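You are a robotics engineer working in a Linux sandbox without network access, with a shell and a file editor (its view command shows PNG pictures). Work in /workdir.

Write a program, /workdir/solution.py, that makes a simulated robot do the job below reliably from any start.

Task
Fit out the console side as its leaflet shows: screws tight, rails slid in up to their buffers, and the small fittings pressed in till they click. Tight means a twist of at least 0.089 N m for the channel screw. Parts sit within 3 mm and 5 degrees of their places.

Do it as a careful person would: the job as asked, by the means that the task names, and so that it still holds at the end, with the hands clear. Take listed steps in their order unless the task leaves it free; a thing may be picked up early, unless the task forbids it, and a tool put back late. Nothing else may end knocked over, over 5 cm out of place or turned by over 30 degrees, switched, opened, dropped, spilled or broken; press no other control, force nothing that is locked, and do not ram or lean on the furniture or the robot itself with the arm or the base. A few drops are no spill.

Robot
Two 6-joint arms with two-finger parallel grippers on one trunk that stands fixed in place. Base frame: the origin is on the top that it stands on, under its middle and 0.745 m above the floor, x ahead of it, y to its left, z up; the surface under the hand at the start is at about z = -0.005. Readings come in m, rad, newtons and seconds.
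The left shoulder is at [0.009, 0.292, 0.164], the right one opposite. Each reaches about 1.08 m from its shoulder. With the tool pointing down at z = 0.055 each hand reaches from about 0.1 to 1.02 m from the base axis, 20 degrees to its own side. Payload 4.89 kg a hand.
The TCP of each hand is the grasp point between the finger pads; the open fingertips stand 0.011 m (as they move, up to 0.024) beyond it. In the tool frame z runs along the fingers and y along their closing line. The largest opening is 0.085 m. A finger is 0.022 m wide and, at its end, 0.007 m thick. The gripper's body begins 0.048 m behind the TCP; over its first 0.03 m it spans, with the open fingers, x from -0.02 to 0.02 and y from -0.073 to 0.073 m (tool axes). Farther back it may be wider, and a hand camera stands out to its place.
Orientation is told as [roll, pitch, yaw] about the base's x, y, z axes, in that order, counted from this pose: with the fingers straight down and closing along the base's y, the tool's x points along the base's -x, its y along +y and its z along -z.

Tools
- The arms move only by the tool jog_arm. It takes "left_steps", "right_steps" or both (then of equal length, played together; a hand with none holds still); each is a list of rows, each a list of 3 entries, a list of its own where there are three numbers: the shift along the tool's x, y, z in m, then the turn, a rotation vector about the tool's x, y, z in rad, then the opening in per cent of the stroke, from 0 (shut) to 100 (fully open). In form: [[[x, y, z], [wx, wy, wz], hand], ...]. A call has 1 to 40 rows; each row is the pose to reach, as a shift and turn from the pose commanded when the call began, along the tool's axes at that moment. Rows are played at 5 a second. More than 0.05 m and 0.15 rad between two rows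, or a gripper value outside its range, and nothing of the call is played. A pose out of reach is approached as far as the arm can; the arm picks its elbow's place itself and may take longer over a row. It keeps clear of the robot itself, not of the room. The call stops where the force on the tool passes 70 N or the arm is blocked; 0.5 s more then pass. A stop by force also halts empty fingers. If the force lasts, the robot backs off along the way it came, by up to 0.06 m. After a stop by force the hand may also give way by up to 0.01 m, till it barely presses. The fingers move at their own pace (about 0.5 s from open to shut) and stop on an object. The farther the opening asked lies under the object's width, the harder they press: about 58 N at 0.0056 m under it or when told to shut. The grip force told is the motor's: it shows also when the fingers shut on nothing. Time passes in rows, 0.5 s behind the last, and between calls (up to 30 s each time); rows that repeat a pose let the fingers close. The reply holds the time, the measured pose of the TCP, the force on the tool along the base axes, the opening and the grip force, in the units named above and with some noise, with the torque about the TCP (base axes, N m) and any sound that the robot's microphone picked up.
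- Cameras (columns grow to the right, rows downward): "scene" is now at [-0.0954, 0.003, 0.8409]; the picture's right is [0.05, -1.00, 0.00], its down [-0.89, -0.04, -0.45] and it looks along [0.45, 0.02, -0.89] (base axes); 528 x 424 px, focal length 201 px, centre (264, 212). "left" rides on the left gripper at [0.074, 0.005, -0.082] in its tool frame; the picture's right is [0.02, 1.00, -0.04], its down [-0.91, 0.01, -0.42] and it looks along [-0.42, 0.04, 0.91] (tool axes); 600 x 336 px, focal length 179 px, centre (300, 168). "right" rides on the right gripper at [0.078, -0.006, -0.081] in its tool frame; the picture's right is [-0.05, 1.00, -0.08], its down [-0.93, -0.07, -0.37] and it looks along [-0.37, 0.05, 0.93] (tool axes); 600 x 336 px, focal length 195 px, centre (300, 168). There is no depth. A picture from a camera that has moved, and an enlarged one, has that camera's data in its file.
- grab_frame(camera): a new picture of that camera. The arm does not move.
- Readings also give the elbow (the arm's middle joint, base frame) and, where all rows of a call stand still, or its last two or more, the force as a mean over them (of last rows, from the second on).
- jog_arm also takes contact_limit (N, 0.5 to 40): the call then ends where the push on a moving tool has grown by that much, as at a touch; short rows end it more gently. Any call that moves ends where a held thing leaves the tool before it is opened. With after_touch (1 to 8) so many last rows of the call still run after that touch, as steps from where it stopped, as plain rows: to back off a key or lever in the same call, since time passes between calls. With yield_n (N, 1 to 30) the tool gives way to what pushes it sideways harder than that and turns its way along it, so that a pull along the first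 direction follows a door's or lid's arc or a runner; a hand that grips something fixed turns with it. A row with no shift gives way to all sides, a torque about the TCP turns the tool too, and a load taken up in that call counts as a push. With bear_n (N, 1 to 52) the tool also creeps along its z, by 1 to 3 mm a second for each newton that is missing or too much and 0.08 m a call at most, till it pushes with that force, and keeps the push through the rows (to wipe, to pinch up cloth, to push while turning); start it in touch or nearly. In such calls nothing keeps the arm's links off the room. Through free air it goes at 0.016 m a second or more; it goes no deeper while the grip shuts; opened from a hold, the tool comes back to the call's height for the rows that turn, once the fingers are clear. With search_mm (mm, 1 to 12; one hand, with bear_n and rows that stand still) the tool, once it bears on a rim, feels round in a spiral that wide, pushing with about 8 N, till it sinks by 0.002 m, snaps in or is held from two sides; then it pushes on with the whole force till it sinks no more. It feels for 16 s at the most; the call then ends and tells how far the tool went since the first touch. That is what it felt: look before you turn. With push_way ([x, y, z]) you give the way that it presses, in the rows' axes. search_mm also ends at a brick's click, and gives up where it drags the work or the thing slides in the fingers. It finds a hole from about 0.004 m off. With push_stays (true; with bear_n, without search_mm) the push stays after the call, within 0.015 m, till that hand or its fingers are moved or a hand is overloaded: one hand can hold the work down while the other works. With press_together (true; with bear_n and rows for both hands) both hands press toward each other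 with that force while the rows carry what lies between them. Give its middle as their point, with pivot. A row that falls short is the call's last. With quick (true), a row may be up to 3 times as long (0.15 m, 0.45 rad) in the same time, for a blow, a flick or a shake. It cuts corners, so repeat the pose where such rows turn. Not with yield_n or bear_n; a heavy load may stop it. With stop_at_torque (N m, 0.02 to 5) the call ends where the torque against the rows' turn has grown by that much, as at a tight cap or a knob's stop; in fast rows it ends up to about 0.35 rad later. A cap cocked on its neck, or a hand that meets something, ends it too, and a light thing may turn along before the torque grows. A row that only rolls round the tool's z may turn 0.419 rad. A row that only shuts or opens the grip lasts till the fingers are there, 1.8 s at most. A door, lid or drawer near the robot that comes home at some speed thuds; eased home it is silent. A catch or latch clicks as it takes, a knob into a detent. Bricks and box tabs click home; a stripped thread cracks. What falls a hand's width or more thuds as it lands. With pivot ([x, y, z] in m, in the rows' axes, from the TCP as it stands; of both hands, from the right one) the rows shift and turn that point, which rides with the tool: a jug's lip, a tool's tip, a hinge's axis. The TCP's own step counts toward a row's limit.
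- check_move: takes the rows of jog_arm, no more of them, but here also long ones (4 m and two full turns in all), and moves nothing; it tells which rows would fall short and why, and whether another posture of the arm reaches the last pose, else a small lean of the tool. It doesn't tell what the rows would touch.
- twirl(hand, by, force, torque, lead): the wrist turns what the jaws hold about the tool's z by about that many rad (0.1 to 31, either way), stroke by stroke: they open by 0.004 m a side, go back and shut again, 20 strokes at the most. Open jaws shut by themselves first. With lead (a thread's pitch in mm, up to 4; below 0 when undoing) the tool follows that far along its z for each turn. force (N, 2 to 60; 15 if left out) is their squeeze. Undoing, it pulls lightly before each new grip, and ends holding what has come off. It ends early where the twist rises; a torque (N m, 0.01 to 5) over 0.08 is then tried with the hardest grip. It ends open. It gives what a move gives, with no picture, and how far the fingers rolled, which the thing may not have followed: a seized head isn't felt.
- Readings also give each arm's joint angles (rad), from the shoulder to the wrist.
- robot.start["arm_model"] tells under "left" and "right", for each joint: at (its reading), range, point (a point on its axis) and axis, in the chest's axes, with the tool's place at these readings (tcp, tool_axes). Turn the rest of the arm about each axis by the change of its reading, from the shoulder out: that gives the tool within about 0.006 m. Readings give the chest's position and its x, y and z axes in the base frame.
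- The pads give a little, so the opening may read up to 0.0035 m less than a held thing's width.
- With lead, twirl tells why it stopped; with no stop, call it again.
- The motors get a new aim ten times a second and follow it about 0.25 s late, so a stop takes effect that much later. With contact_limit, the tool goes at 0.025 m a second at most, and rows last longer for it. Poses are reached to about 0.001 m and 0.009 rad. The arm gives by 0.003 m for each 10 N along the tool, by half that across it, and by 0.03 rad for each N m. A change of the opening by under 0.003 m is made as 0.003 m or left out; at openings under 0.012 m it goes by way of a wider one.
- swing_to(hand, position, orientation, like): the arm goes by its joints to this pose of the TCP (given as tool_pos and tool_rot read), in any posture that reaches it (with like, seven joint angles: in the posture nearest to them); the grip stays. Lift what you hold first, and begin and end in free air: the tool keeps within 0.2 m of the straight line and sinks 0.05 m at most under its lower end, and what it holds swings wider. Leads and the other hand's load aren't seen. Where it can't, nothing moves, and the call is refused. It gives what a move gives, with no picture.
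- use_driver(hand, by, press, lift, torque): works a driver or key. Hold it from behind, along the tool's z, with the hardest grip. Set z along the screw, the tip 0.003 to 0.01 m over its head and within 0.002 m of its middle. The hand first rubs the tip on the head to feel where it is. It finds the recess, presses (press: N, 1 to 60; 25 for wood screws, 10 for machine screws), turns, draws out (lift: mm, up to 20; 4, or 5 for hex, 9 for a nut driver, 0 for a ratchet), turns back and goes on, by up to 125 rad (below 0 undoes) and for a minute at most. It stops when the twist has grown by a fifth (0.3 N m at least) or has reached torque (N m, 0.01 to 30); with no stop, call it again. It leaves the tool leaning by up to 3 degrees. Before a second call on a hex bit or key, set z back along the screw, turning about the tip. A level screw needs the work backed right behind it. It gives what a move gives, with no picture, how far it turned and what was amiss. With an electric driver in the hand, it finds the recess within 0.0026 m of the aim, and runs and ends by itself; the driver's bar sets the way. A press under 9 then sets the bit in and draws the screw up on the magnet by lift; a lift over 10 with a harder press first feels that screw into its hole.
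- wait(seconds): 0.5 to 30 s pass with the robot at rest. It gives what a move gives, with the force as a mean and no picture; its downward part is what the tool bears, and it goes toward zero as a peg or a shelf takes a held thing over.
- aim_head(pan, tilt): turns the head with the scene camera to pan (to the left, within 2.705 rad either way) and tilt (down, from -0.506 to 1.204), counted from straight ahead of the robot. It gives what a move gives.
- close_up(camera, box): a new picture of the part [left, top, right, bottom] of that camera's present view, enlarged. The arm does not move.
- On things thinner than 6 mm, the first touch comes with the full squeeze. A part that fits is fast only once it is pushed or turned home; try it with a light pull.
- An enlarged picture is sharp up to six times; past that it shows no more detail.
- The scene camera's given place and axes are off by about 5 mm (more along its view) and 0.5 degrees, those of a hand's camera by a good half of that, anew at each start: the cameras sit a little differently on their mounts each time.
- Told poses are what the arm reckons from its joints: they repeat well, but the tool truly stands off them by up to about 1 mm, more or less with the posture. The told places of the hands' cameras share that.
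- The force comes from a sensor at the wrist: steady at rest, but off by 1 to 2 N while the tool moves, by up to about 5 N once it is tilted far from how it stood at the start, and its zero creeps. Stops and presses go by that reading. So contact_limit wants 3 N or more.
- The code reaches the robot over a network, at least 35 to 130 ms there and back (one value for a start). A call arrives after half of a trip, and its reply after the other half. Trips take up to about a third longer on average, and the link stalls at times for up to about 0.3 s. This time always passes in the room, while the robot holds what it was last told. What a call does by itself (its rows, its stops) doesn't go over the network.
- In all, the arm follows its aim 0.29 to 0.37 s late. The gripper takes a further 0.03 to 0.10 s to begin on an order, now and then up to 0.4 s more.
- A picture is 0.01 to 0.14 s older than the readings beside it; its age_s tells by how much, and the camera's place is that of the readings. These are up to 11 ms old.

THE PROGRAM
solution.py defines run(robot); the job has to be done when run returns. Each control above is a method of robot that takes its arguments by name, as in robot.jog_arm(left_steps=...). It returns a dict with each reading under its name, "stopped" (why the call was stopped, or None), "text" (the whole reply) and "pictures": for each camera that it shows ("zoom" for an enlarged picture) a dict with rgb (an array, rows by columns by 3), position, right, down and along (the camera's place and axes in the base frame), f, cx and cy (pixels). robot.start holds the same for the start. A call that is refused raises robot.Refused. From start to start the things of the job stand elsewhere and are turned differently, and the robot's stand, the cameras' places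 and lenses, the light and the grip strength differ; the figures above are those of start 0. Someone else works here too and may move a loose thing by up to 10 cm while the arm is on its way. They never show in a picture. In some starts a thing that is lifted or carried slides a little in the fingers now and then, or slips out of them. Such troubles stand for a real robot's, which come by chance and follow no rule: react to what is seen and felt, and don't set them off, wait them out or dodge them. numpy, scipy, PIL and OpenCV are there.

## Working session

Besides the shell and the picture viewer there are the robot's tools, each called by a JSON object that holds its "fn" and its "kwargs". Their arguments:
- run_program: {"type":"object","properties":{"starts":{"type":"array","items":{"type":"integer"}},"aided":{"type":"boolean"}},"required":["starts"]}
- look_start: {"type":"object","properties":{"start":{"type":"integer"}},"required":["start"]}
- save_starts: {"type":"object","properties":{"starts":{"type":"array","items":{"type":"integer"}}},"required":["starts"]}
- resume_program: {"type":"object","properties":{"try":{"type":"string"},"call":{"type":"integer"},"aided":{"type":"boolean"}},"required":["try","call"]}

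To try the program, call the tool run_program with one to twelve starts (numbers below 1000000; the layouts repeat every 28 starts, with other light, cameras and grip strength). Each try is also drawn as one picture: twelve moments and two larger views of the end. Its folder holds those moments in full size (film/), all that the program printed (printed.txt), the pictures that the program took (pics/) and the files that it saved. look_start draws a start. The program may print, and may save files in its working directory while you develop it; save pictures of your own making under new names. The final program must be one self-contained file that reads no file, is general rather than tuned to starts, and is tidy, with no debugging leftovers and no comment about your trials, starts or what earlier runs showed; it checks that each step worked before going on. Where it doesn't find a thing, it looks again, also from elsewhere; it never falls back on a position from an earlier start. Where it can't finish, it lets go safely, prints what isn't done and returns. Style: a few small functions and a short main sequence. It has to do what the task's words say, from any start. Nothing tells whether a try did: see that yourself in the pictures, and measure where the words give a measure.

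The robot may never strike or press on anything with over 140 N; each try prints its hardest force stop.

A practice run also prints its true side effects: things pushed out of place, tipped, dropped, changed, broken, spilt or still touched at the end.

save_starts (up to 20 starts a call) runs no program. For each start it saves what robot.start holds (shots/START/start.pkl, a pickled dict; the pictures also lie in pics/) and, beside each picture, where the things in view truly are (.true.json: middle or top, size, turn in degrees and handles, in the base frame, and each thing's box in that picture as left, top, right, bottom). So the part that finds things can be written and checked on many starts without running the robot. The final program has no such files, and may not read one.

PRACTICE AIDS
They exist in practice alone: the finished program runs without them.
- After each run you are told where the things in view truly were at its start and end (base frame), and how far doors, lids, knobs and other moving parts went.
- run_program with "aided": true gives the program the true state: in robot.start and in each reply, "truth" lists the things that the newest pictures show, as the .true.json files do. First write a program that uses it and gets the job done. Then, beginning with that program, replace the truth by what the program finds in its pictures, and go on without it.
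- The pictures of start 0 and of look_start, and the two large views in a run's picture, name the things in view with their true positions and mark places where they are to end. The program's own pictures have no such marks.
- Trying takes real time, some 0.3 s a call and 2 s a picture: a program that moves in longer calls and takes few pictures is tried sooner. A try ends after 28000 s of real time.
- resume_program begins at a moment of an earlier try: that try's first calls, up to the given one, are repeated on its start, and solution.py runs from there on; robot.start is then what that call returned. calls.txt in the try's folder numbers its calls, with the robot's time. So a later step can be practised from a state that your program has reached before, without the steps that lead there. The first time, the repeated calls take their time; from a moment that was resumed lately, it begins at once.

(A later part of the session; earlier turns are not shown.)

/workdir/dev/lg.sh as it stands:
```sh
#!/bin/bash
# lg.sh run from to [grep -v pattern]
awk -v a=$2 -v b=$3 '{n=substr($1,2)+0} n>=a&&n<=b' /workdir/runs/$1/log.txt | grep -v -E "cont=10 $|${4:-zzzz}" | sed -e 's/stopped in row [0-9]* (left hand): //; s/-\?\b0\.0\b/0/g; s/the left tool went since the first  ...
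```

{"fn": "run_program", "kwargs": {"starts": [20,22,24,26,27,302,52,53,54,55], "aided": true}}

```text
start 20: the program ran to its end; ended at 1296 s after 825 calls; force stops 0; side effects: none; picture: runs/065_start20/film.png
truly, at the start (base frame, m): runner channel middle [0.192, 0.388, 0.009], turned -89.0 degrees; runner rail middle [0.362, 0.399, 0.018], turned -91.0 degrees; runner channel middle [0.277, 0.38, 0.009], turned -81.0 degrees; runner rail middle [0.437, 0.41, 0.018], turned -85.0 degrees; runner buffer middle [0.363, -0.144, 0.022], turned -92.0 degrees; release catch middle [0.391, -0.206, 0.017], turned -85.0 degrees; panel clip middle [0.352, -0.269, 0.017], turned 5.0 degrees; runner buffer middle [0.339, -0.224, 0.022], turned -105.0 degrees; release catch middle [0.399, -0.295, 0.017], turned -85.0 degrees; panel clip middle [0.358, -0.334, 0.017], turned 5.0 degrees; channel screw middle [0.297, -0.184, 0.014], turned -85.0 degrees; channel screw middle [0.301, -0.234, 0.014], turned -85.0 degrees; channel screw middle [0.305, -0.283, 0.014], turned -85.0 degrees; channel screw middle [0.31, -0.333, 0.014], turned -85.0 degrees; electric cross screwdriver middle [0.487, -0.309, 0.155], turned -104.0 degrees; way bar (green end pushed in: it drives in; red: o middle [0.482, -0.308, 0.104], slid to 0.005 (shut -0.005, open 0.005)
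truly, at the end (base frame, m): runner channel middle [0.39, 0.086, 0.042], turned -85.0 degrees; runner rail middle [0.299, 0.087, 0.053], turned -85.0 degrees; runner channel middle [0.3, 0.078, 0.042], turned -85.0 degrees; runner rail middle [0.389, 0.096, 0.053], turned -85.0 degrees; runner buffer middle [0.31, -0.034, 0.051], turned -85.0 degrees; release catch middle [0.295, 0.137, 0.058], turned -85.0 degrees; panel clip middle [0.313, -0.073, 0.043], turned 95.0 degrees; runner buffer middle [0.399, -0.026, 0.051], turned -85.0 degrees; release catch middle [0.384, 0.146, 0.058], turned -85.0 degrees; panel clip middle [0.403, -0.065, 0.043], turned 95.0 degrees; fluted dowel middle [0.444, 0.18, 0.04], turned -84.0 degrees; fluted dowel middle [0.453, 0.071, 0.04], turned -82.0 degrees; fluted dowel middle [0.463, -0.039, 0.04], turned -82.0 degrees; console side leaflet middle [0.617, 0.148, 0.129], turned -79.0 degrees; console side middle [0.347, 0.062, 0.029], turned -85.0 degrees; cross screwdriver middle [0.508, -0.228, 0.097], turned -104.0 degrees
truly, parts that move: way bar (green end pushed in: it drives in; red: o slides from -5 (shut) to 5 (open) mm: 5 at the start, 5 to 5 on the way, 5 at the end; electric cross screwdriver shaft turns from 0 (shut) to 360 (open) degrees: 0.1 at the start, -7508.9 to 0.1 on the way, -7508.9 at the end
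The console side is fitted out.
calls 825 cpu 74 real 1829

start 22: the program ran to its end; ended at 1263 s after 859 calls; force stops 0; side effects: none; picture: runs/065_start22/film.png
truly, at the start (base frame, m): runner channel middle [0.223, 0.394, 0.005], turned -89.0 degrees; runner rail middle [0.404, 0.359, 0.014], turned -92.0 degrees; runner channel middle [0.334, 0.377, 0.005], turned -92.0 degrees; runner rail middle [0.473, 0.377, 0.014], turned -88.0 degrees; runner buffer middle [0.262, -0.166, 0.019], turned -96.0 degrees; release catch middle [0.319, -0.222, 0.013], turned -95.0 degrees; panel clip middle [0.27, -0.278, 0.013], turned -5.0 degrees; runner buffer middle [0.28, -0.235, 0.019], turned -99.0 degrees; release catch middle [0.311, -0.311, 0.013], turned -95.0 degrees; panel clip middle [0.265, -0.343, 0.013], turned -5.0 degrees; channel screw middle [0.229, -0.184, 0.01], turned -95.0 degrees; electric cross screwdriver middle [0.431, -0.331, 0.151], turned -77.0 degrees; console side leaflet middle [0.589, 0.036, 0.125], turned -100.0 degrees; way bar (green end pushed in: it drives in; red: o middle [0.427, -0.332, 0.101], slid to 0.005 (shut -0.005, open 0.005); cross screwdriver middle [0.413, -0.249, 0.093], turned -77.0 degrees; tool block middle [0.423, -0.289, 0.027], turned -77.0 degrees
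truly, at the end (base frame, m): runner channel middle [0.277, 0.073, 0.038], turned -95.0 degrees; runner rail middle [0.277, 0.083, 0.05], turned -95.0 degrees; runner channel middle [0.367, 0.066, 0.038], turned -95.0 degrees; runner rail middle [0.367, 0.075, 0.05], turned -95.0 degrees; runner buffer middle [0.268, -0.039, 0.047], turned -94.0 degrees; release catch middle [0.371, 0.125, 0.054], turned -94.0 degrees; panel clip middle [0.265, -0.078, 0.039], turned 85.0 degrees; runner buffer middle [0.358, -0.046, 0.047], turned -95.0 degrees; release catch middle [0.281, 0.133, 0.054], turned -94.0 degrees; panel clip middle [0.355, -0.085, 0.039], turned 86.0 degrees; fluted dowel middle [0.436, 0.15, 0.037], turned -97.0 degrees; fluted dowel middle [0.427, 0.041, 0.037], turned -97.0 degrees; fluted dowel middle [0.419, -0.069, 0.036], turned -97.0 degrees; console side leaflet middle [0.589, 0.036, 0.125], turned -100.0 degrees; console side middle [0.321, 0.049, 0.025], turned -95.0 degrees; cross screwdriver middle [0.413, -0.249, 0.093], turned -77.0 degrees
truly, parts that move: way bar (green end pushed in: it drives in; red: o slides from -5 (shut) to 5 (open) mm: 5 at the start, 5 to 5 on the way, 5 at the end; electric cross screwdriver shaft turns from 0 (shut) to 360 (open) degrees: 0.1 at the start, -5637.8 to 0.1 on the way, -5637.8 at the end
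#88 not taken channel w55.1 False
The console side is fitted out.
calls 859 cpu 82 real 1723

start 24: the program ran to its end; ended at 1354 s after 861 calls; force stops 0; side effects: none; picture: runs/065_start24/film.png
truly, at the start (base frame, m): runner channel middle [0.274, 0.35, 0.007], turned -94.0 degrees; runner rail middle [0.413, 0.312, 0.016], turned -94.0 degrees; runner channel middle [0.345, 0.341, 0.007], turned -98.0 degrees; runner rail middle [0.491, 0.343, 0.016], turned -99.0 degrees; runner buffer middle [0.266, -0.227, 0.021], turned -90.0 degrees; release catch middle [0.306, -0.267, 0.015], turned -99.0 degrees; panel clip middle [0.253, -0.32, 0.015], turned -9.0 degrees; runner buffer middle [0.26, -0.272, 0.021], turned -102.0 degrees; release catch middle [0.292, -0.356, 0.015], turned -99.0 degrees; panel clip middle [0.243, -0.384, 0.015], turned -9.0 degrees; fluted dowel middle [0.168, -0.272, 0.013], turned -99.0 degrees; fluted dowel middle [0.162, -0.312, 0.013], turned -99.0 degrees; fluted dowel middle [0.156, -0.351, 0.013], turned -99.0 degrees; console side leaflet middle [0.633, 0.112, 0.127], turned -93.0 degrees; electric cross screwdriver middle [0.43, -0.336, 0.153], turned -82.0 degrees; way bar (green end pushed in: it drives in; red: o middle [0.425, -0.337, 0.103], slid to 0.005 (shut -0.005, open 0.005)
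truly, at the end (base frame, m): runner channel middle [0.374, 0.017, 0.04], turned -99.0 degrees; runner rail middle [0.286, 0.04, 0.052], turned -98.0 degrees; runner channel middle [0.285, 0.031, 0.04], turned -99.0 degrees; runner rail middle [0.374, 0.026, 0.052], turned -99.0 degrees; runner buffer middle [0.268, -0.081, 0.05], turned -99.0 degrees; release catch middle [0.293, 0.089, 0.056], turned -99.0 degrees; panel clip middle [0.262, -0.12, 0.042], turned 82.0 degrees; runner buffer middle [0.356, -0.095, 0.049], turned -99.0 degrees; release catch middle [0.382, 0.076, 0.056], turned -99.0 degrees; panel clip middle [0.351, -0.133, 0.042], turned 82.0 degrees; fluted dowel middle [0.448, 0.096, 0.039], turned -87.0 degrees; fluted dowel middle [0.432, -0.013, 0.038], turned -85.0 degrees; fluted dowel middle [0.415, -0.122, 0.038], turned -83.0 degrees; console side leaflet middle [0.633, 0.112, 0.127], turned -93.0 degrees; console side middle [0.326, 0.003, 0.027], turned -99.0 degrees; cross screwdriver middle [0.419, -0.253, 0.095], turned -82.0 degrees
truly, parts that move: way bar (green end pushed in: it drives in; red: o slides from -5 (shut) to 5 (open) mm: 5 at the start, 5 to 5 on the way, 5 at the end; electric cross screwdriver shaft turns from 0 (shut) to 360 (open) degrees: 0.1 at the start, -7505.5 to 0.1 on the way, -7505.5 at the end
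#799 not taken dowel w85.1 True
#805 no plan dowel
#805 TROUBLE the dowel cannot be gripped
Trying again, as the dowel cannot be gripped.
The console side is fitted out.
calls 861 cpu 80 real 1894

start 26: the program ran to its end; ended at 1309 s after 872 calls; force stops 0; side effects: none; picture: runs/065_start26/film.png
truly, at the start (base frame, m): runner channel middle [0.228, 0.376, 0.008], turned -94.0 degrees; runner rail middle [0.386, 0.366, 0.017], turned -97.0 degrees; runner channel middle [0.304, 0.378, 0.008], turned -91.0 degrees; runner rail middle [0.481, 0.347, 0.017], turned -94.0 degrees; runner buffer middle [0.295, -0.174, 0.021], turned -86.0 degrees; release catch middle [0.297, -0.233, 0.016], turned -96.0 degrees; panel clip middle [0.246, -0.288, 0.016], turned -6.0 degrees; runner buffer middle [0.256, -0.243, 0.021], turned -90.0 degrees; release catch middle [0.287, -0.322, 0.016], turned -96.0 degrees; panel clip middle [0.239, -0.352, 0.016], turned -6.0 degrees; electric cross screwdriver middle [0.403, -0.316, 0.154], turned -114.0 degrees; way bar (green end pushed in: it drives in; red: o middle [0.399, -0.314, 0.103], slid to 0.005 (shut -0.005, open 0.005); cross screwdriver middle [0.438, -0.24, 0.096], turned -114.0 degrees; electric cross screwdriver shaft middle [0.404, -0.316, 0.05], turned to 0.1 degrees (shut 0.0, open 360.0); tool block middle [0.421, -0.277, 0.03], turned -114.0 degrees; console side leaflet middle [0.601, 0.154, 0.127], turned -103.0 degrees
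truly, at the end (base frame, m): runner channel middle [0.353, 0.054, 0.041], turned -96.0 degrees; runner rail middle [0.264, 0.073, 0.052], turned -96.0 degrees; runner channel middle [0.263, 0.064, 0.041], turned -96.0 degrees; runner rail middle [0.353, 0.063, 0.052], turned -96.0 degrees; runner buffer middle [0.251, -0.048, 0.05], turned -96.0 degrees; release catch middle [0.269, 0.123, 0.056], turned -96.0 degrees; panel clip middle [0.247, -0.087, 0.042], turned 85.0 degrees; runner buffer middle [0.34, -0.059, 0.05], turned -96.0 degrees; release catch middle [0.359, 0.112, 0.056], turned -96.0 degrees; panel clip middle [0.336, -0.097, 0.042], turned 83.0 degrees; fluted dowel middle [0.424, 0.136, 0.039], turned -100.0 degrees; fluted dowel middle [0.412, 0.026, 0.039], turned -97.0 degrees; fluted dowel middle [0.4, -0.083, 0.039], turned -98.0 degrees; console side leaflet middle [0.601, 0.154, 0.127], turned -103.0 degrees; console side middle [0.306, 0.038, 0.028], turned -96.0 degrees; cross screwdriver middle [0.438, -0.24, 0.096], turned -114.0 degrees
truly, parts that move: way bar (green end pushed in: it drives in; red: o slides from -5 (shut) to 5 (open) mm: 5 at the start, 5 to 5 on the way, 5 at the end; electric cross screwdriver shaft turns from 0 (shut) to 360 (open) degrees: 0.1 at the start, -7507.9 to 0.1 on the way, -7507.9 at the end
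#238 TROUBLE the screw has slipped
Trying again, as the screw has slipped.
#242 STOP heard: thud
The console side is fitted out.
calls 872 cpu 82 real 1868

start 27: the program ran to its end; ended at 1329 s after 859 calls; force stops 0; side effects: none; picture: runs/065_start27/film.png
truly, at the start (base frame, m): runner channel middle [0.245, 0.376, 0.009], turned -104.0 degrees; runner rail middle [0.408, 0.344, 0.019], turned -94.0 degrees; runner channel middle [0.332, 0.354, 0.009], turned -95.0 degrees; runner rail middle [0.466, 0.367, 0.019], turned -93.0 degrees; runner buffer middle [0.308, -0.193, 0.023], turned -90.0 degrees; release catch middle [0.31, -0.239, 0.018], turned -97.0 degrees; panel clip middle [0.259, -0.294, 0.018], turned -7.0 degrees; runner buffer middle [0.258, -0.243, 0.023], turned -117.0 degrees; release catch middle [0.3, -0.329, 0.018], turned -97.0 degrees; panel clip middle [0.252, -0.358, 0.018], turned -7.0 degrees; fluted dowel middle [0.182, -0.169, 0.016], turned -97.0 degrees; fluted dowel middle [0.177, -0.209, 0.016], turned -97.0 degrees; fluted dowel middle [0.173, -0.249, 0.016], turned -97.0 degrees; fluted dowel middle [0.168, -0.288, 0.016], turned -97.0 degrees; fluted dowel middle [0.164, -0.328, 0.016], turned -97.0 degrees; console side leaflet middle [0.598, 0.143, 0.129], turned -94.0 degrees
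truly, at the end (base frame, m): runner channel middle [0.367, 0.047, 0.042], turned -97.0 degrees; runner rail middle [0.279, 0.067, 0.054], turned -96.0 degrees; runner channel middle [0.278, 0.058, 0.042], turned -97.0 degrees; runner rail middle [0.369, 0.056, 0.054], turned -97.0 degrees; runner buffer middle [0.265, -0.055, 0.052], turned -97.0 degrees; release catch middle [0.285, 0.116, 0.058], turned -96.0 degrees; panel clip middle [0.261, -0.093, 0.044], turned 84.0 degrees; runner buffer middle [0.354, -0.065, 0.052], turned -97.0 degrees; release catch middle [0.375, 0.106, 0.058], turned -97.0 degrees; panel clip middle [0.35, -0.104, 0.044], turned 83.0 degrees; fluted dowel middle [0.427, 0.019, 0.041], turned -98.0 degrees; fluted dowel middle [0.439, 0.129, 0.041], turned -91.0 degrees; fluted dowel middle [0.414, -0.09, 0.041], turned -97.0 degrees; console side leaflet middle [0.598, 0.143, 0.129], turned -94.0 degrees; console side middle [0.32, 0.032, 0.03], turned -97.0 degrees; cross screwdriver middle [0.484, -0.235, 0.098], turned -65.0 degrees
truly, parts that move: way bar (green end pushed in: it drives in; red: o slides from -5 (shut) to 5 (open) mm: 5 at the start, 5 to 5 on the way, 5 at the end; electric cross screwdriver shaft turns from 0 (shut) to 360 (open) degrees: 0.1 at the start, 0.1 to 0.1 on the way, 0.1 at the end
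The console side is fitted out.
calls 859 cpu 74 real 1791

start 302: the program ran to its end; ended at 1864 s after 1123 calls; force stops 1, the hardest at 70 N; side effects: none; picture: runs/065_start302/film.png
truly, at the start (base frame, m): runner channel middle [0.223, 0.394, 0.005], turned -89.0 degrees; runner rail middle [0.404, 0.359, 0.014], turned -92.0 degrees; runner channel middle [0.334, 0.377, 0.005], turned -92.0 degrees; runner rail middle [0.473, 0.377, 0.014], turned -88.0 degrees; runner buffer middle [0.262, -0.166, 0.019], turned -96.0 degrees; release catch middle [0.319, -0.222, 0.013], turned -95.0 degrees; panel clip middle [0.27, -0.278, 0.013], turned -5.0 degrees; runner buffer middle [0.28, -0.235, 0.019], turned -99.0 degrees; release catch middle [0.311, -0.311, 0.013], turned -95.0 degrees; panel clip middle [0.265, -0.343, 0.013], turned -5.0 degrees; electric cross screwdriver middle [0.431, -0.331, 0.151], turned -77.0 degrees; way bar (green end pushed in: it drives in; red: o middle [0.427, -0.332, 0.101], slid to 0.005 (shut -0.005, open 0.005); cross screwdriver middle [0.413, -0.249, 0.093], turned -77.0 degrees; electric cross screwdriver shaft middle [0.432, -0.33, 0.047], turned to 0.1 degrees (shut 0.0, open 360.0); tool block middle [0.423, -0.289, 0.027], turned -77.0 degrees; console side leaflet middle [0.589, 0.036, 0.125], turned -100.0 degrees
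truly, at the end (base frame, m): runner channel middle [0.367, 0.066, 0.038], turned -94.0 degrees; runner rail middle [0.278, 0.083, 0.05], turned -95.0 degrees; runner channel middle [0.277, 0.074, 0.038], turned -95.0 degrees; runner rail middle [0.367, 0.076, 0.05], turned -94.0 degrees; runner buffer middle [0.268, -0.039, 0.047], turned -94.0 degrees; release catch middle [0.371, 0.125, 0.054], turned -95.0 degrees; panel clip middle [0.266, -0.078, 0.039], turned 86.0 degrees; runner buffer middle [0.358, -0.046, 0.047], turned -94.0 degrees; release catch middle [0.282, 0.133, 0.054], turned -95.0 degrees; panel clip middle [0.355, -0.085, 0.039], turned 86.0 degrees; fluted dowel middle [0.436, 0.151, 0.036], turned -99.0 degrees; fluted dowel middle [0.427, 0.041, 0.037], turned -98.0 degrees; fluted dowel middle [0.419, -0.069, 0.036], turned -94.0 degrees; console side leaflet middle [0.589, 0.036, 0.125], turned -100.0 degrees; console side middle [0.321, 0.049, 0.025], turned -94.0 degrees; cross screwdriver middle [0.413, -0.249, 0.093], turned -77.0 degrees
truly, parts that move: way bar (green end pushed in: it drives in; red: o slides from -5 (shut) to 5 (open) mm: 5 at the start, 5 to 5 on the way, 5 at the end; electric cross screwdriver shaft turns from 0 (shut) to 360 (open) degrees: 0.1 at the start, 0.1 to 0.1 on the way, 0.1 at the end
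#219 STOP stopped in row 10 (left hand): the held thing left the tool; the commanded pose is now the measured one
#219 TROUBLE the left arm was stopped in row 10 (left hand): the held thing left the tool; the commanded pose is 
Trying again, as the left arm was stopped in row 10 (left hand): the held thing left the tool; the commanded pose is now the measured one.
#265 not taken screw w16.8 False
#302 not taken screw w17.2 False
#526 STOP stopped in row 10 (left hand): the held thing left the tool; the commanded pose is now the measured one
#526 TROUBLE the left arm was stopped in row 10 (left hand): the held thing left the tool; the commanded pose is 
Trying again, as the left arm was stopped in row 10 (left hand): the held thing left the tool; the commanded pose is now the measured one.
#825 not taken clip w25.6 True
The console side is fitted out.
calls 1123 cpu 340 real 2419

start 52: the program ran to its end; ended at 1821 s after 1103 calls; force stops 0; side effects: none; picture: runs/065_start52/film.png
truly, at the start (base frame, m): runner channel middle [0.274, 0.35, 0.007], turned -94.0 degrees; runner rail middle [0.413, 0.312, 0.016], turned -94.0 degrees; runner channel middle [0.345, 0.341, 0.007], turned -98.0 degrees; runner rail middle [0.491, 0.343, 0.016], turned -99.0 degrees; runner buffer middle [0.266, -0.227, 0.021], turned -90.0 degrees; release catch middle [0.306, -0.267, 0.015], turned -99.0 degrees; panel clip middle [0.253, -0.32, 0.015], turned -9.0 degrees; runner buffer middle [0.26, -0.272, 0.021], turned -102.0 degrees; release catch middle [0.292, -0.356, 0.015], turned -99.0 degrees; panel clip middle [0.243, -0.384, 0.015], turned -9.0 degrees; channel screw middle [0.219, -0.224, 0.012], turned -99.0 degrees; channel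 screw middle [0.212, -0.273, 0.012], turned -99.0 degrees; channel screw middle [0.204, -0.323, 0.012], turned -99.0 degrees; channel screw middle [0.197, -0.372, 0.012], turned -99.0 degrees; fluted dowel middle [0.18, -0.193, 0.013], turned -99.0 degrees; electric cross screwdriver middle [0.43, -0.336, 0.153], turned -82.0 degrees
truly, at the end (base frame, m): runner channel middle [0.373, 0.016, 0.04], turned -99.0 degrees; runner rail middle [0.285, 0.039, 0.052], turned -98.0 degrees; runner channel middle [0.285, 0.03, 0.04], turned -98.0 degrees; runner rail middle [0.375, 0.025, 0.052], turned -99.0 degrees; runner buffer middle [0.268, -0.082, 0.05], turned -98.0 degrees; release catch middle [0.293, 0.088, 0.056], turned -99.0 degrees; panel clip middle [0.262, -0.121, 0.042], turned 81.0 degrees; runner buffer middle [0.357, -0.096, 0.05], turned -99.0 degrees; release catch middle [0.383, 0.074, 0.056], turned -98.0 degrees; panel clip middle [0.351, -0.134, 0.042], turned 81.0 degrees; fluted dowel middle [0.448, 0.095, 0.039], turned -84.0 degrees; fluted dowel middle [0.432, -0.014, 0.039], turned -86.0 degrees; fluted dowel middle [0.415, -0.123, 0.038], turned -86.0 degrees; console side leaflet middle [0.633, 0.112, 0.127], turned -93.0 degrees; console side middle [0.326, 0.002, 0.027], turned -99.0 degrees; cross screwdriver middle [0.419, -0.253, 0.095], turned -82.0 degrees
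truly, parts that move: way bar (green end pushed in: it drives in; red: o slides from -5 (shut) to 5 (open) mm: 5 at the start, 5 to 5 on the way, 5 at the end; electric cross screwdriver shaft turns from 0 (shut) to 360 (open) degrees: 0.1 at the start, -7544.9 to 0.1 on the way, -7544.9 at the end
#366 STOP stopped in row 7 (left hand): the held thing left the tool; the commanded pose is now the measured one
#366 TROUBLE the left arm was stopped in row 7 (left hand): the held thing left the tool; the commanded pose is n
Trying again, as the left arm was stopped in row 7 (left hand): the held thing left the tool; the commanded pose is now the measured one.
#984 no plan dowel
#984 TROUBLE the dowel cannot be gripped
Trying again, as the dowel cannot be gripped.
#998 no plan dowel
#998 TROUBLE the dowel cannot be gripped
Trying again, as the dowel cannot be gripped.
#1018 not taken dowel w17.9 False
Trying again, as the dowel cannot be gripped.
The console side is fitted out.
calls 1103 cpu 286 real 2401

start 53: the program ran to its end; ended at 1309 s after 861 calls; force stops 0; side effects: none; picture: runs/065_start53/film.png
truly, at the start (base frame, m): runner channel middle [0.214, 0.392, 0.011], turned -86.0 degrees; runner rail middle [0.353, 0.42, 0.02], turned -83.0 degrees; runner channel middle [0.285, 0.396, 0.011], turned -84.0 degrees; runner rail middle [0.436, 0.409, 0.02], turned -78.0 degrees; runner buffer middle [0.388, -0.136, 0.024], turned -81.0 degrees; release catch middle [0.407, -0.195, 0.019], turned -84.0 degrees; panel clip middle [0.37, -0.259, 0.019], turned 6.0 degrees; runner buffer middle [0.367, -0.189, 0.024], turned -90.0 degrees; release catch middle [0.418, -0.284, 0.019], turned -84.0 degrees; panel clip middle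 [0.378, -0.324, 0.019], turned 6.0 degrees; fluted dowel middle [0.267, -0.155, 0.017], turned -84.0 degrees; fluted dowel middle [0.272, -0.195, 0.017], turned -84.0 degrees; fluted dowel middle [0.276, -0.235, 0.017], turned -84.0 degrees; fluted dowel middle [0.281, -0.275, 0.017], turned -84.0 degrees; electric cross screwdriver middle [0.55, -0.231, 0.157], turned -72.0 degrees; way bar (green end pushed in: it drives in; red: o middle [0.546, -0.233, 0.106], slid to 0.005 (shut -0.005, open 0.005)
truly, at the end (base frame, m): runner channel middle [0.31, 0.087, 0.044], turned -84.0 degrees; runner rail middle [0.398, 0.107, 0.055], turned -84.0 degrees; runner channel middle [0.399, 0.097, 0.044], turned -84.0 degrees; runner rail middle [0.309, 0.096, 0.055], turned -84.0 degrees; runner buffer middle [0.323, -0.025, 0.053], turned -84.0 degrees; release catch middle [0.304, 0.146, 0.06], turned -84.0 degrees; panel clip middle [0.327, -0.064, 0.045], turned 97.0 degrees; runner buffer middle [0.412, -0.015, 0.053], turned -84.0 degrees; release catch middle [0.393, 0.156, 0.06], turned -84.0 degrees; panel clip middle [0.416, -0.054, 0.045], turned 97.0 degrees; channel screw middle [0.302, 0.157, 0.038], turned -132.0 degrees; fluted dowel middle [0.451, 0.193, 0.042], turned -80.0 degrees; fluted dowel middle [0.463, 0.084, 0.042], turned -82.0 degrees; console side leaflet middle [0.637, 0.158, 0.131], turned -82.0 degrees; console side middle [0.357, 0.072, 0.031], turned -84.0 degrees; cross screwdriver middle [0.525, -0.151, 0.099], turned -72.0 degrees
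truly, parts that move: way bar (green end pushed in: it drives in; red: o slides from -5 (shut) to 5 (open) mm: 5 at the start, 5 to 5 on the way, 5 at the end; electric cross screwdriver shaft turns from 0 (shut) to 360 (open) degrees: 0.1 at the start, -7503.3 to 0.1 on the way, -7503.3 at the end
#145 not taken channel w54.8 False
The console side is fitted out.
calls 861 cpu 84 real 1777

start 54: the program ran to its end; ended at 3451 s after 2875 calls; force stops 0; side effects: none; picture: runs/065_start54/film.png
truly, at the start (base frame, m): runner channel middle [0.228, 0.376, 0.008], turned -94.0 degrees; runner rail middle [0.386, 0.366, 0.017], turned -97.0 degrees; runner channel middle [0.304, 0.378, 0.008], turned -91.0 degrees; runner rail middle [0.481, 0.347, 0.017], turned -94.0 degrees; runner buffer middle [0.295, -0.174, 0.021], turned -86.0 degrees; release catch middle [0.297, -0.233, 0.016], turned -96.0 degrees; panel clip middle [0.246, -0.288, 0.016], turned -6.0 degrees; runner buffer middle [0.256, -0.243, 0.021], turned -90.0 degrees; release catch middle [0.287, -0.322, 0.016], turned -96.0 degrees; panel clip middle [0.239, -0.352, 0.016], turned -6.0 degrees; electric cross screwdriver middle [0.403, -0.316, 0.154], turned -114.0 degrees; way bar (green end pushed in: it drives in; red: o middle [0.399, -0.314, 0.103], slid to 0.005 (shut -0.005, open 0.005); cross screwdriver middle [0.438, -0.24, 0.096], turned -114.0 degrees; console side leaflet middle [0.601, 0.154, 0.127], turned -103.0 degrees; tool block middle [0.421, -0.277, 0.03], turned -114.0 degrees; console side middle [0.306, 0.038, 0.028], turned -96.0 degrees
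truly, at the end (base frame, m): runner channel middle [0.353, 0.054, 0.041], turned -96.0 degrees; runner rail middle [0.264, 0.074, 0.052], turned -96.0 degrees; runner channel middle [0.264, 0.064, 0.041], turned -96.0 degrees; runner rail middle [0.354, 0.063, 0.052], turned -97.0 degrees; runner buffer middle [0.251, -0.048, 0.05], turned -96.0 degrees; release catch middle [0.27, 0.123, 0.056], turned -96.0 degrees; panel clip middle [0.247, -0.087, 0.042], turned 84.0 degrees; runner buffer middle [0.34, -0.058, 0.05], turned -96.0 degrees; release catch middle [0.359, 0.113, 0.056], turned -96.0 degrees; panel clip middle [0.336, -0.097, 0.042], turned 84.0 degrees; electric cross screwdriver middle [0.403, -0.313, 0.154], turned -113.0 degrees; cross screwdriver middle [0.438, -0.24, 0.096], turned -114.0 degrees; tool block middle [0.421, -0.278, 0.03], turned -114.0 degrees; console side middle [0.306, 0.038, 0.028], turned -96.0 degrees
truly, parts that move: way bar (green end pushed in: it drives in; red: o slides from -5 (shut) to 5 (open) mm: 5 at the start, 5 to 5 on the way, 5 at the end; electric cross screwdriver shaft turns from 0 (shut) to 360 (open) degrees: 0.1 at the start, -7531.6 to 0.1 on the way, -7531.6 at the end
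#862 not taken dowel w85.3 True
#946 TROUBLE the dowel does not click in
Trying again, as the dowel does not click in.
#1016 not taken dowel w18.0 False
#1117 not taken dowel w18.0 False
#1163 not taken dowel w15.9 True
#1171 not taken dowel w15.9 True
#1184 not taken dowel w16.8 False
Trying again, as the dowel cannot be gripped.
Trying again, as the dowel cannot be gripped.
Trying again, as the dowel cannot be gripped.
Stopped: the dowel cannot be gripped. Not done: the fitting of each dowel.
calls 2875 cpu 617 real 3967

start 55: the program ran to its end; ended at 1342 s after 887 calls; force stops 0; side effects: none; picture: runs/065_start55/film.png
truly, at the start (base frame, m): runner channel middle [0.245, 0.376, 0.009], turned -104.0 degrees; runner rail middle [0.409, 0.344, 0.019], turned -94.0 degrees; runner channel middle [0.332, 0.354, 0.009], turned -95.0 degrees; runner rail middle [0.466, 0.367, 0.019], turned -93.0 degrees; runner buffer middle [0.308, -0.193, 0.023], turned -90.0 degrees; release catch middle [0.31, -0.239, 0.018], turned -97.0 degrees; panel clip middle [0.259, -0.294, 0.018], turned -7.0 degrees; runner buffer middle [0.258, -0.243, 0.023], turned -117.0 degrees; release catch middle [0.299, -0.329, 0.018], turned -97.0 degrees; panel clip middle [0.252, -0.359, 0.018], turned -7.0 degrees; fluted dowel middle [0.182, -0.169, 0.016], turned -97.0 degrees; fluted dowel middle [0.177, -0.209, 0.016], turned -97.0 degrees; fluted dowel middle [0.173, -0.249, 0.016], turned -97.0 degrees; fluted dowel middle [0.168, -0.289, 0.016], turned -97.0 degrees; fluted dowel middle [0.164, -0.328, 0.016], turned -97.0 degrees; fluted dowel middle [0.159, -0.368, 0.016], turned -97.0 degrees
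truly, at the end (base frame, m): runner channel middle [0.367, 0.047, 0.042], turned -97.0 degrees; runner rail middle [0.279, 0.067, 0.054], turned -96.0 degrees; runner channel middle [0.278, 0.057, 0.042], turned -96.0 degrees; runner rail middle [0.369, 0.056, 0.054], turned -97.0 degrees; runner buffer middle [0.265, -0.055, 0.052], turned -95.0 degrees; release catch middle [0.284, 0.116, 0.058], turned -97.0 degrees; panel clip middle [0.261, -0.094, 0.044], turned 83.0 degrees; runner buffer middle [0.355, -0.065, 0.052], turned -97.0 degrees; release catch middle [0.375, 0.106, 0.058], turned -97.0 degrees; panel clip middle [0.35, -0.104, 0.044], turned 84.0 degrees; channel screw middle [0.286, 0.127, 0.037], turned -158.0 degrees; fluted dowel middle [0.439, 0.128, 0.041], turned -99.0 degrees; fluted dowel middle [0.426, 0.019, 0.041], turned -97.0 degrees; fluted dowel middle [0.414, -0.09, 0.041], turned -96.0 degrees; console side leaflet middle [0.598, 0.143, 0.129], turned -94.0 degrees; console side middle [0.32, 0.031, 0.03], turned -97.0 degrees
truly, parts that move: electric cross screwdriver shaft turns from 0 (shut) to 360 (open) degrees: 0.1 at the start, -7739.3 to 0.1 on the way, -7739.3 at the end; way bar (green end pushed in: it drives in; red: o slides from -5 (shut) to 5 (open) mm: 5 at the start, 5 to 5 on the way, 5 at the end
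The console side is fitted out.
calls 887 cpu 75 real 1888
```

```bash
cd /workdir; W=230 dev/lg.sh 065_start54 850 1030 'check_load\|height' | cut -c1-230 | head -90
```

```text
#856 PLAN dowel at [414 -113 -38 0 127] tool [406 -101 3 30 127] c1039 w8 goal [110 -107 -12 0 120] tool [103 -94 29 30 120]
#859 spot dowel 0.96 [0.8 -0.1 0 0 0 0] true[-0.8 -1.1 0.4]t0
#861 spot dowel 0.81 [-0.9 0.2 0 0 0 0] true[0.2 -1.2 0.4]t0
#862 !! not taken dowel w85.3 True
#911 PLAN dowel at [414 -113 -38 0 112] tool [408 -97 2 38 112] c846 w8 goal [110 -107 -12 0 105] tool [106 -90 28 38 105]
#914 spot dowel 0.87 [0.3 -0.7 0 0 0 0] true[0.1 -0.5 0.4]t0
#916 spot dowel 0.73 [0.6 -0.4 0 0 0 0] true[-0.5 0 0.4]t0
#924 check_load dowel 0.97 [0 -0.4 7.2 0 0 0] true[-0.9 0.6 -7.0]t1
#926 jog l [110.1 -106.6 -2.0] F [1 2 -1] w8.1 cont=5 touch
#926 height 10.0
#927 jog l [110.2 -110.2 -6.2] F [3 -2 8] w7.5 bear=10 sear=3 went: [-0.0034, -0.0003, -0.004]
#927 height 5.8
#928 jog l [110.2 -110.3 -6.2] F [-1 -1 3] w7.5 bear=4 
#929 jog l [110.3 -110.3 -6.2] F [-2 0 10] w7.5 bear=10 
#930 jog l [110.3 -110.1 -6.9] F [-2 -1 21] w7.5 bear=20 
#936 jog l [109.7 -106.0 50.2] F [0 -0 1] w0.0 cont=6 touch
#937 jog l [109.4 -106.2 49.9] F [2 -0 10] w0.0 bear=10 
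#938 jog l [109.7 -105.1 47.7] F [4 -1 19] w0.0 bear=20 
#939 jog l [109.6 -105.0 47.5] F [3 -2 29] w0.0 bear=30 
#940 jog l [110.0 -105.2 47.1] F [5 -2 41] w0.0 bear=40 
#941 jog l [110.2 -104.9 46.6] F [6 -2 50] w0.0 bear=52 
#942 jog l [110.4 -104.6 46.1] F [7 -3 47] w0.0 bear=50 
#943 jog l [110.5 -104.4 45.1] F [6 -2 50] w0.0 bear=50 
#944 jog l [110.5 -104.4 45.1] F [7 -3 45] w0.0 bear=45 
#946 !! TROUBLE the dowel does not click in
#957 CHANGES 0.9[-108 106 12] 0.7[109 -102 5] 0.6[109 105 12]
#1007 PLAN dowel at [415 -112 -38 0 112] tool [409 -96 2 38 112] c846 w8 goal [110 -107 -12 0 105] tool [106 -90 28 38 105]
#1010 spot dowel 0.55 [0.1 0.3 0 0 0 0] 
#1012 spot dowel 1.16 [0.1 0 0 0 0 0] 
#1016 !! not taken dowel w18.0 False
#1023 find dowel 0.42[215 -112] 0.38[348 20] 0.31[381 -24]
#1023 find dowel 0.57[255 -113] 0.50[215 -112] 0.49[294 -113] 0.41[334 -113] 0.41[348 20]
```

```bash
cd /workdir && grep -n "driver\|STOP" runs/065_start302/log.txt | cut -c1-330 | head -30; sed -n 86,220p src/f_room.py
```

```text
2:#33  find driver 1.08[370 139] 1.08[370 139]
3:#33 bench leaflet[496 51 -100] tool stand[430 -330 -77] driver[430 -330 -77]
81:#219 !! STOP stopped in row 10 (left hand): the held thing left the tool; the commanded pose is now the measured one
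134:#413 PART driver
135:#419 PLAN driver at [370 141 -36 0 108] tool [370 141 159 0 108] c1 w42 goal [0 -0 20 0 90] tool [0 -0 215 0 90]
136:#422   spot driver 0.98 [-0.3 -0.2 0.0 0.0 0.0 0.2] true[0.9 -0.5 0.0 -90.4]t0
138:#424   spot driver 0.92 [-0.4 -0.2 0.0 0.0 0.0 -0.1] true[1.3 -0.3 0.0 -90.3]t0
140:#432   show_bit driver 1.15 [-5.0 -0.0 1.3 -0.0 1.7 -0.0] true[3.5 0.6 -0.6 -90.1]t0
142:#435    driver heard: click | turned: 0.0 | stopped: the twist has grown [-0.02, -0.19, 0.06]
144:#441   show_bit driver 1.11 [-5.4 0.0 0.2 0.0 1.8 -0.0] true[2.9 -0.3 -0.5 -90.2]t1
146:#444    driver heard: click | turned: 0.0 | stopped: the twist has grown [0.03, -0.18, 0.09]
148:#450   show_bit driver 1.14 [1.1 0.0 -0.0 -0.0 0.6 0.0] true[-1.2 -0.0 -0.9 -89.8]t0
150:#453    driver heard: click | turned: 0.0 | stopped: the twist has grown [0.03, -0.1, 0.07]
152:#459   show_bit driver 1.13 [3.5 -0.0 0.3 0.0 -1.2 -0.0] true[-1.9 -0.4 -1.3 -90.2]t0
154:#462    driver heard: click | turned: 0.0 | stopped: the twist has grown [0.04, -0.12, 0.08]
156:#468   show_bit driver 1.10 [0.8 -0.0 -0.4 0.0 -0.8 0.0] true[0.0 -0.2 -0.7 -90.0]t0
158:#472   return_driver tool stand 1.38 [-0.7 1.5 0.0 0.0 0.0 -0.4] true[-41.5 -0.4 0.0 0.2]t0
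184:#526 !! STOP stopped in row 10 (left hand): the held thing left the tool; the commanded pose is now the measured one
392:#998 !! STOP heard: snap | stopped in row 4 (left hand): the force on the tool passed its limit at 70 N (the readings are from after 

    def look(self, hand, points, margin=12):
        view = hand.look(points, margin)
        view.screens += [planes_of(box(*np.transpose(self.FIXTURES[name]))) @ inv(self.panel)
                         for name in ("jig", "panel", "tray")]
        view.screens += [planes_of(box(*np.transpose(solid))) @ inv(thing.pose) for thing in self.things
                         if thing.fitted and thing.kind is CHANNEL for solid in CHANNEL.boxes]
        return view

    def clearance(self, balls, without=None):
        """How far the balls keep off everything but the one thing."""
        blocks = [(self.panel, *bounds) for bounds in self.FIXTURES.values()]
        blocks += [(thing.pose, low - thing.margin, high + thing.margin)
                   for thing in self.things if thing is not without for low, high in thing.kind.boxes]
        poses, low, high = (np.array(column, float) for column in zip(*blocks))
        local = (balls[:, :3] - poses[:, None, :3, 3]) @ poses[:, :3, :3]
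        outside = np.maximum(low[:, None] - local, local - high[:, None])
        return (norm(np.maximum(outside, 0), axis=2) + np.minimum(outside.max(2), 0) - balls[:, 3]).min()

    def afloat(self, kind, pose):
        """How far a thing at this pose keeps off everything else."""
        return self.clearance(np.c_[apply(pose, kind.corners), 0 * kind.corners[:, 0]])

    def spare(self, hand, tool, opening, without=None, stretch=0.0):
        balls, reach = arm_shape(hand.side, tool, opening)
        return min(reach + stretch, self.clearance(balls, without))

    def spare_along(self, hand, path, stretch):
        """The least room on the way, against what its ends have."""
        poses = [blend(a, b, share) for a, b in zip([hand.aim] + path, path)
                 for share in np.linspace(0, 1, 2 + int(gap(a, b)[0] / 20 + gap(a, b)[1] / 10))]
        checks = [[self.spare(hand, pose, max(hand.width, hand.opening), stretch=stretch) for pose in poses]]
        if hand.load:
            points = hand.load.kind.outline
            checks.append([self.clearance(np.c_[apply(pose @ hand.load.pose, points), np.full(len(points), 12)])
                           for pose in poses])
        return min(min(spares) - min(0, spares[0], spares[-1]) for spares in checks)

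    def above(self, hand, pose, neutral):
        """A pose as high as the neutral one: straight over the pose, or else as little as may be toward the neutral."""
        tops = [blend(at_height(pose, max(pose[2, 3], neutral[2, 3])), neutral, share) for share in (0, 0.1, 0.2, 0.4)]
        return next((top for top in tops if self.spare(hand, top, hand.opening) > 0), tops[0])

    def way(self, hand, goal, level=75.0):
        """A free way to the goal, if there is one, with the TCP at least `level` over the panel in between.

        It leads straight up and down if it can, else aslant by way of the panel's middle.
        """
        for (stretch, slant), rise in itertools.product(((0, 0), (30, 0), (30, 0.3), (30, 0.8)), (0, 50, 120, 220)):
            neutral = shift(*self.panel[:3, 3] + (0, 0, level + rise)) @ hand.neutral
            first, last = (self.above(hand, pose, neutral) for pose in (hand.aim, goal))
            first = blend(first, neutral, slant)
            middle = shift(*self.panel[:2, 3], (first[2, 3] + last[2, 3]) / 2)
            as_first, neutral, as_last = (middle @ shift(*-pose[:3, 3]) @ pose for pose in (first, neutral, last))
            for via in ([], [as_first, as_last], [as_first, neutral, as_last]):
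                way = [first, *via, last, goal]
                if self.spare_along(hand, way, stretch) > -1 and hand.reaches(*way):
                    return way
        return None

    def travel(self, hand, goal, level=75.0, step=35.0):
        way = self.way(hand, goal, level)
        if not way:
            raise Trouble(f"the {hand.name} arm has no free way")
        hand.move(*way, step=step, rows=3)

    def face(self, hand, target, distance, tilts=(0, 15, 30), yaws=(0, -45, -90, 45, -135, 90), show=None):
        """Brings the hand's camera before the target at one of the tilts and yaws. Tells whether it could.

        Of points that it is to show, it gets as many as it can into the picture.
        """
        tools = [shift(*target) @ turn(z=yaw * hand.side) @ turn(y=-tilt) @ shift(z=distance)
                 @ turn(y=slant) @ DOWN @ shift(*-hand.mount[:3, 3])
                 for tilt, yaw, slant in itertools.product(tilts, yaws, (10, 22))]
        if show is not None:
            tools.sort(key=lambda tool: -in_sight(hand.view_from(tool), show).sum())
        for tool in tools:
            way = self.spare(hand, tool, hand.opening) > 3 and self.way(hand, tool)
            if way:
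                hand.move(*way, rows=3)
                return True
        return False
```

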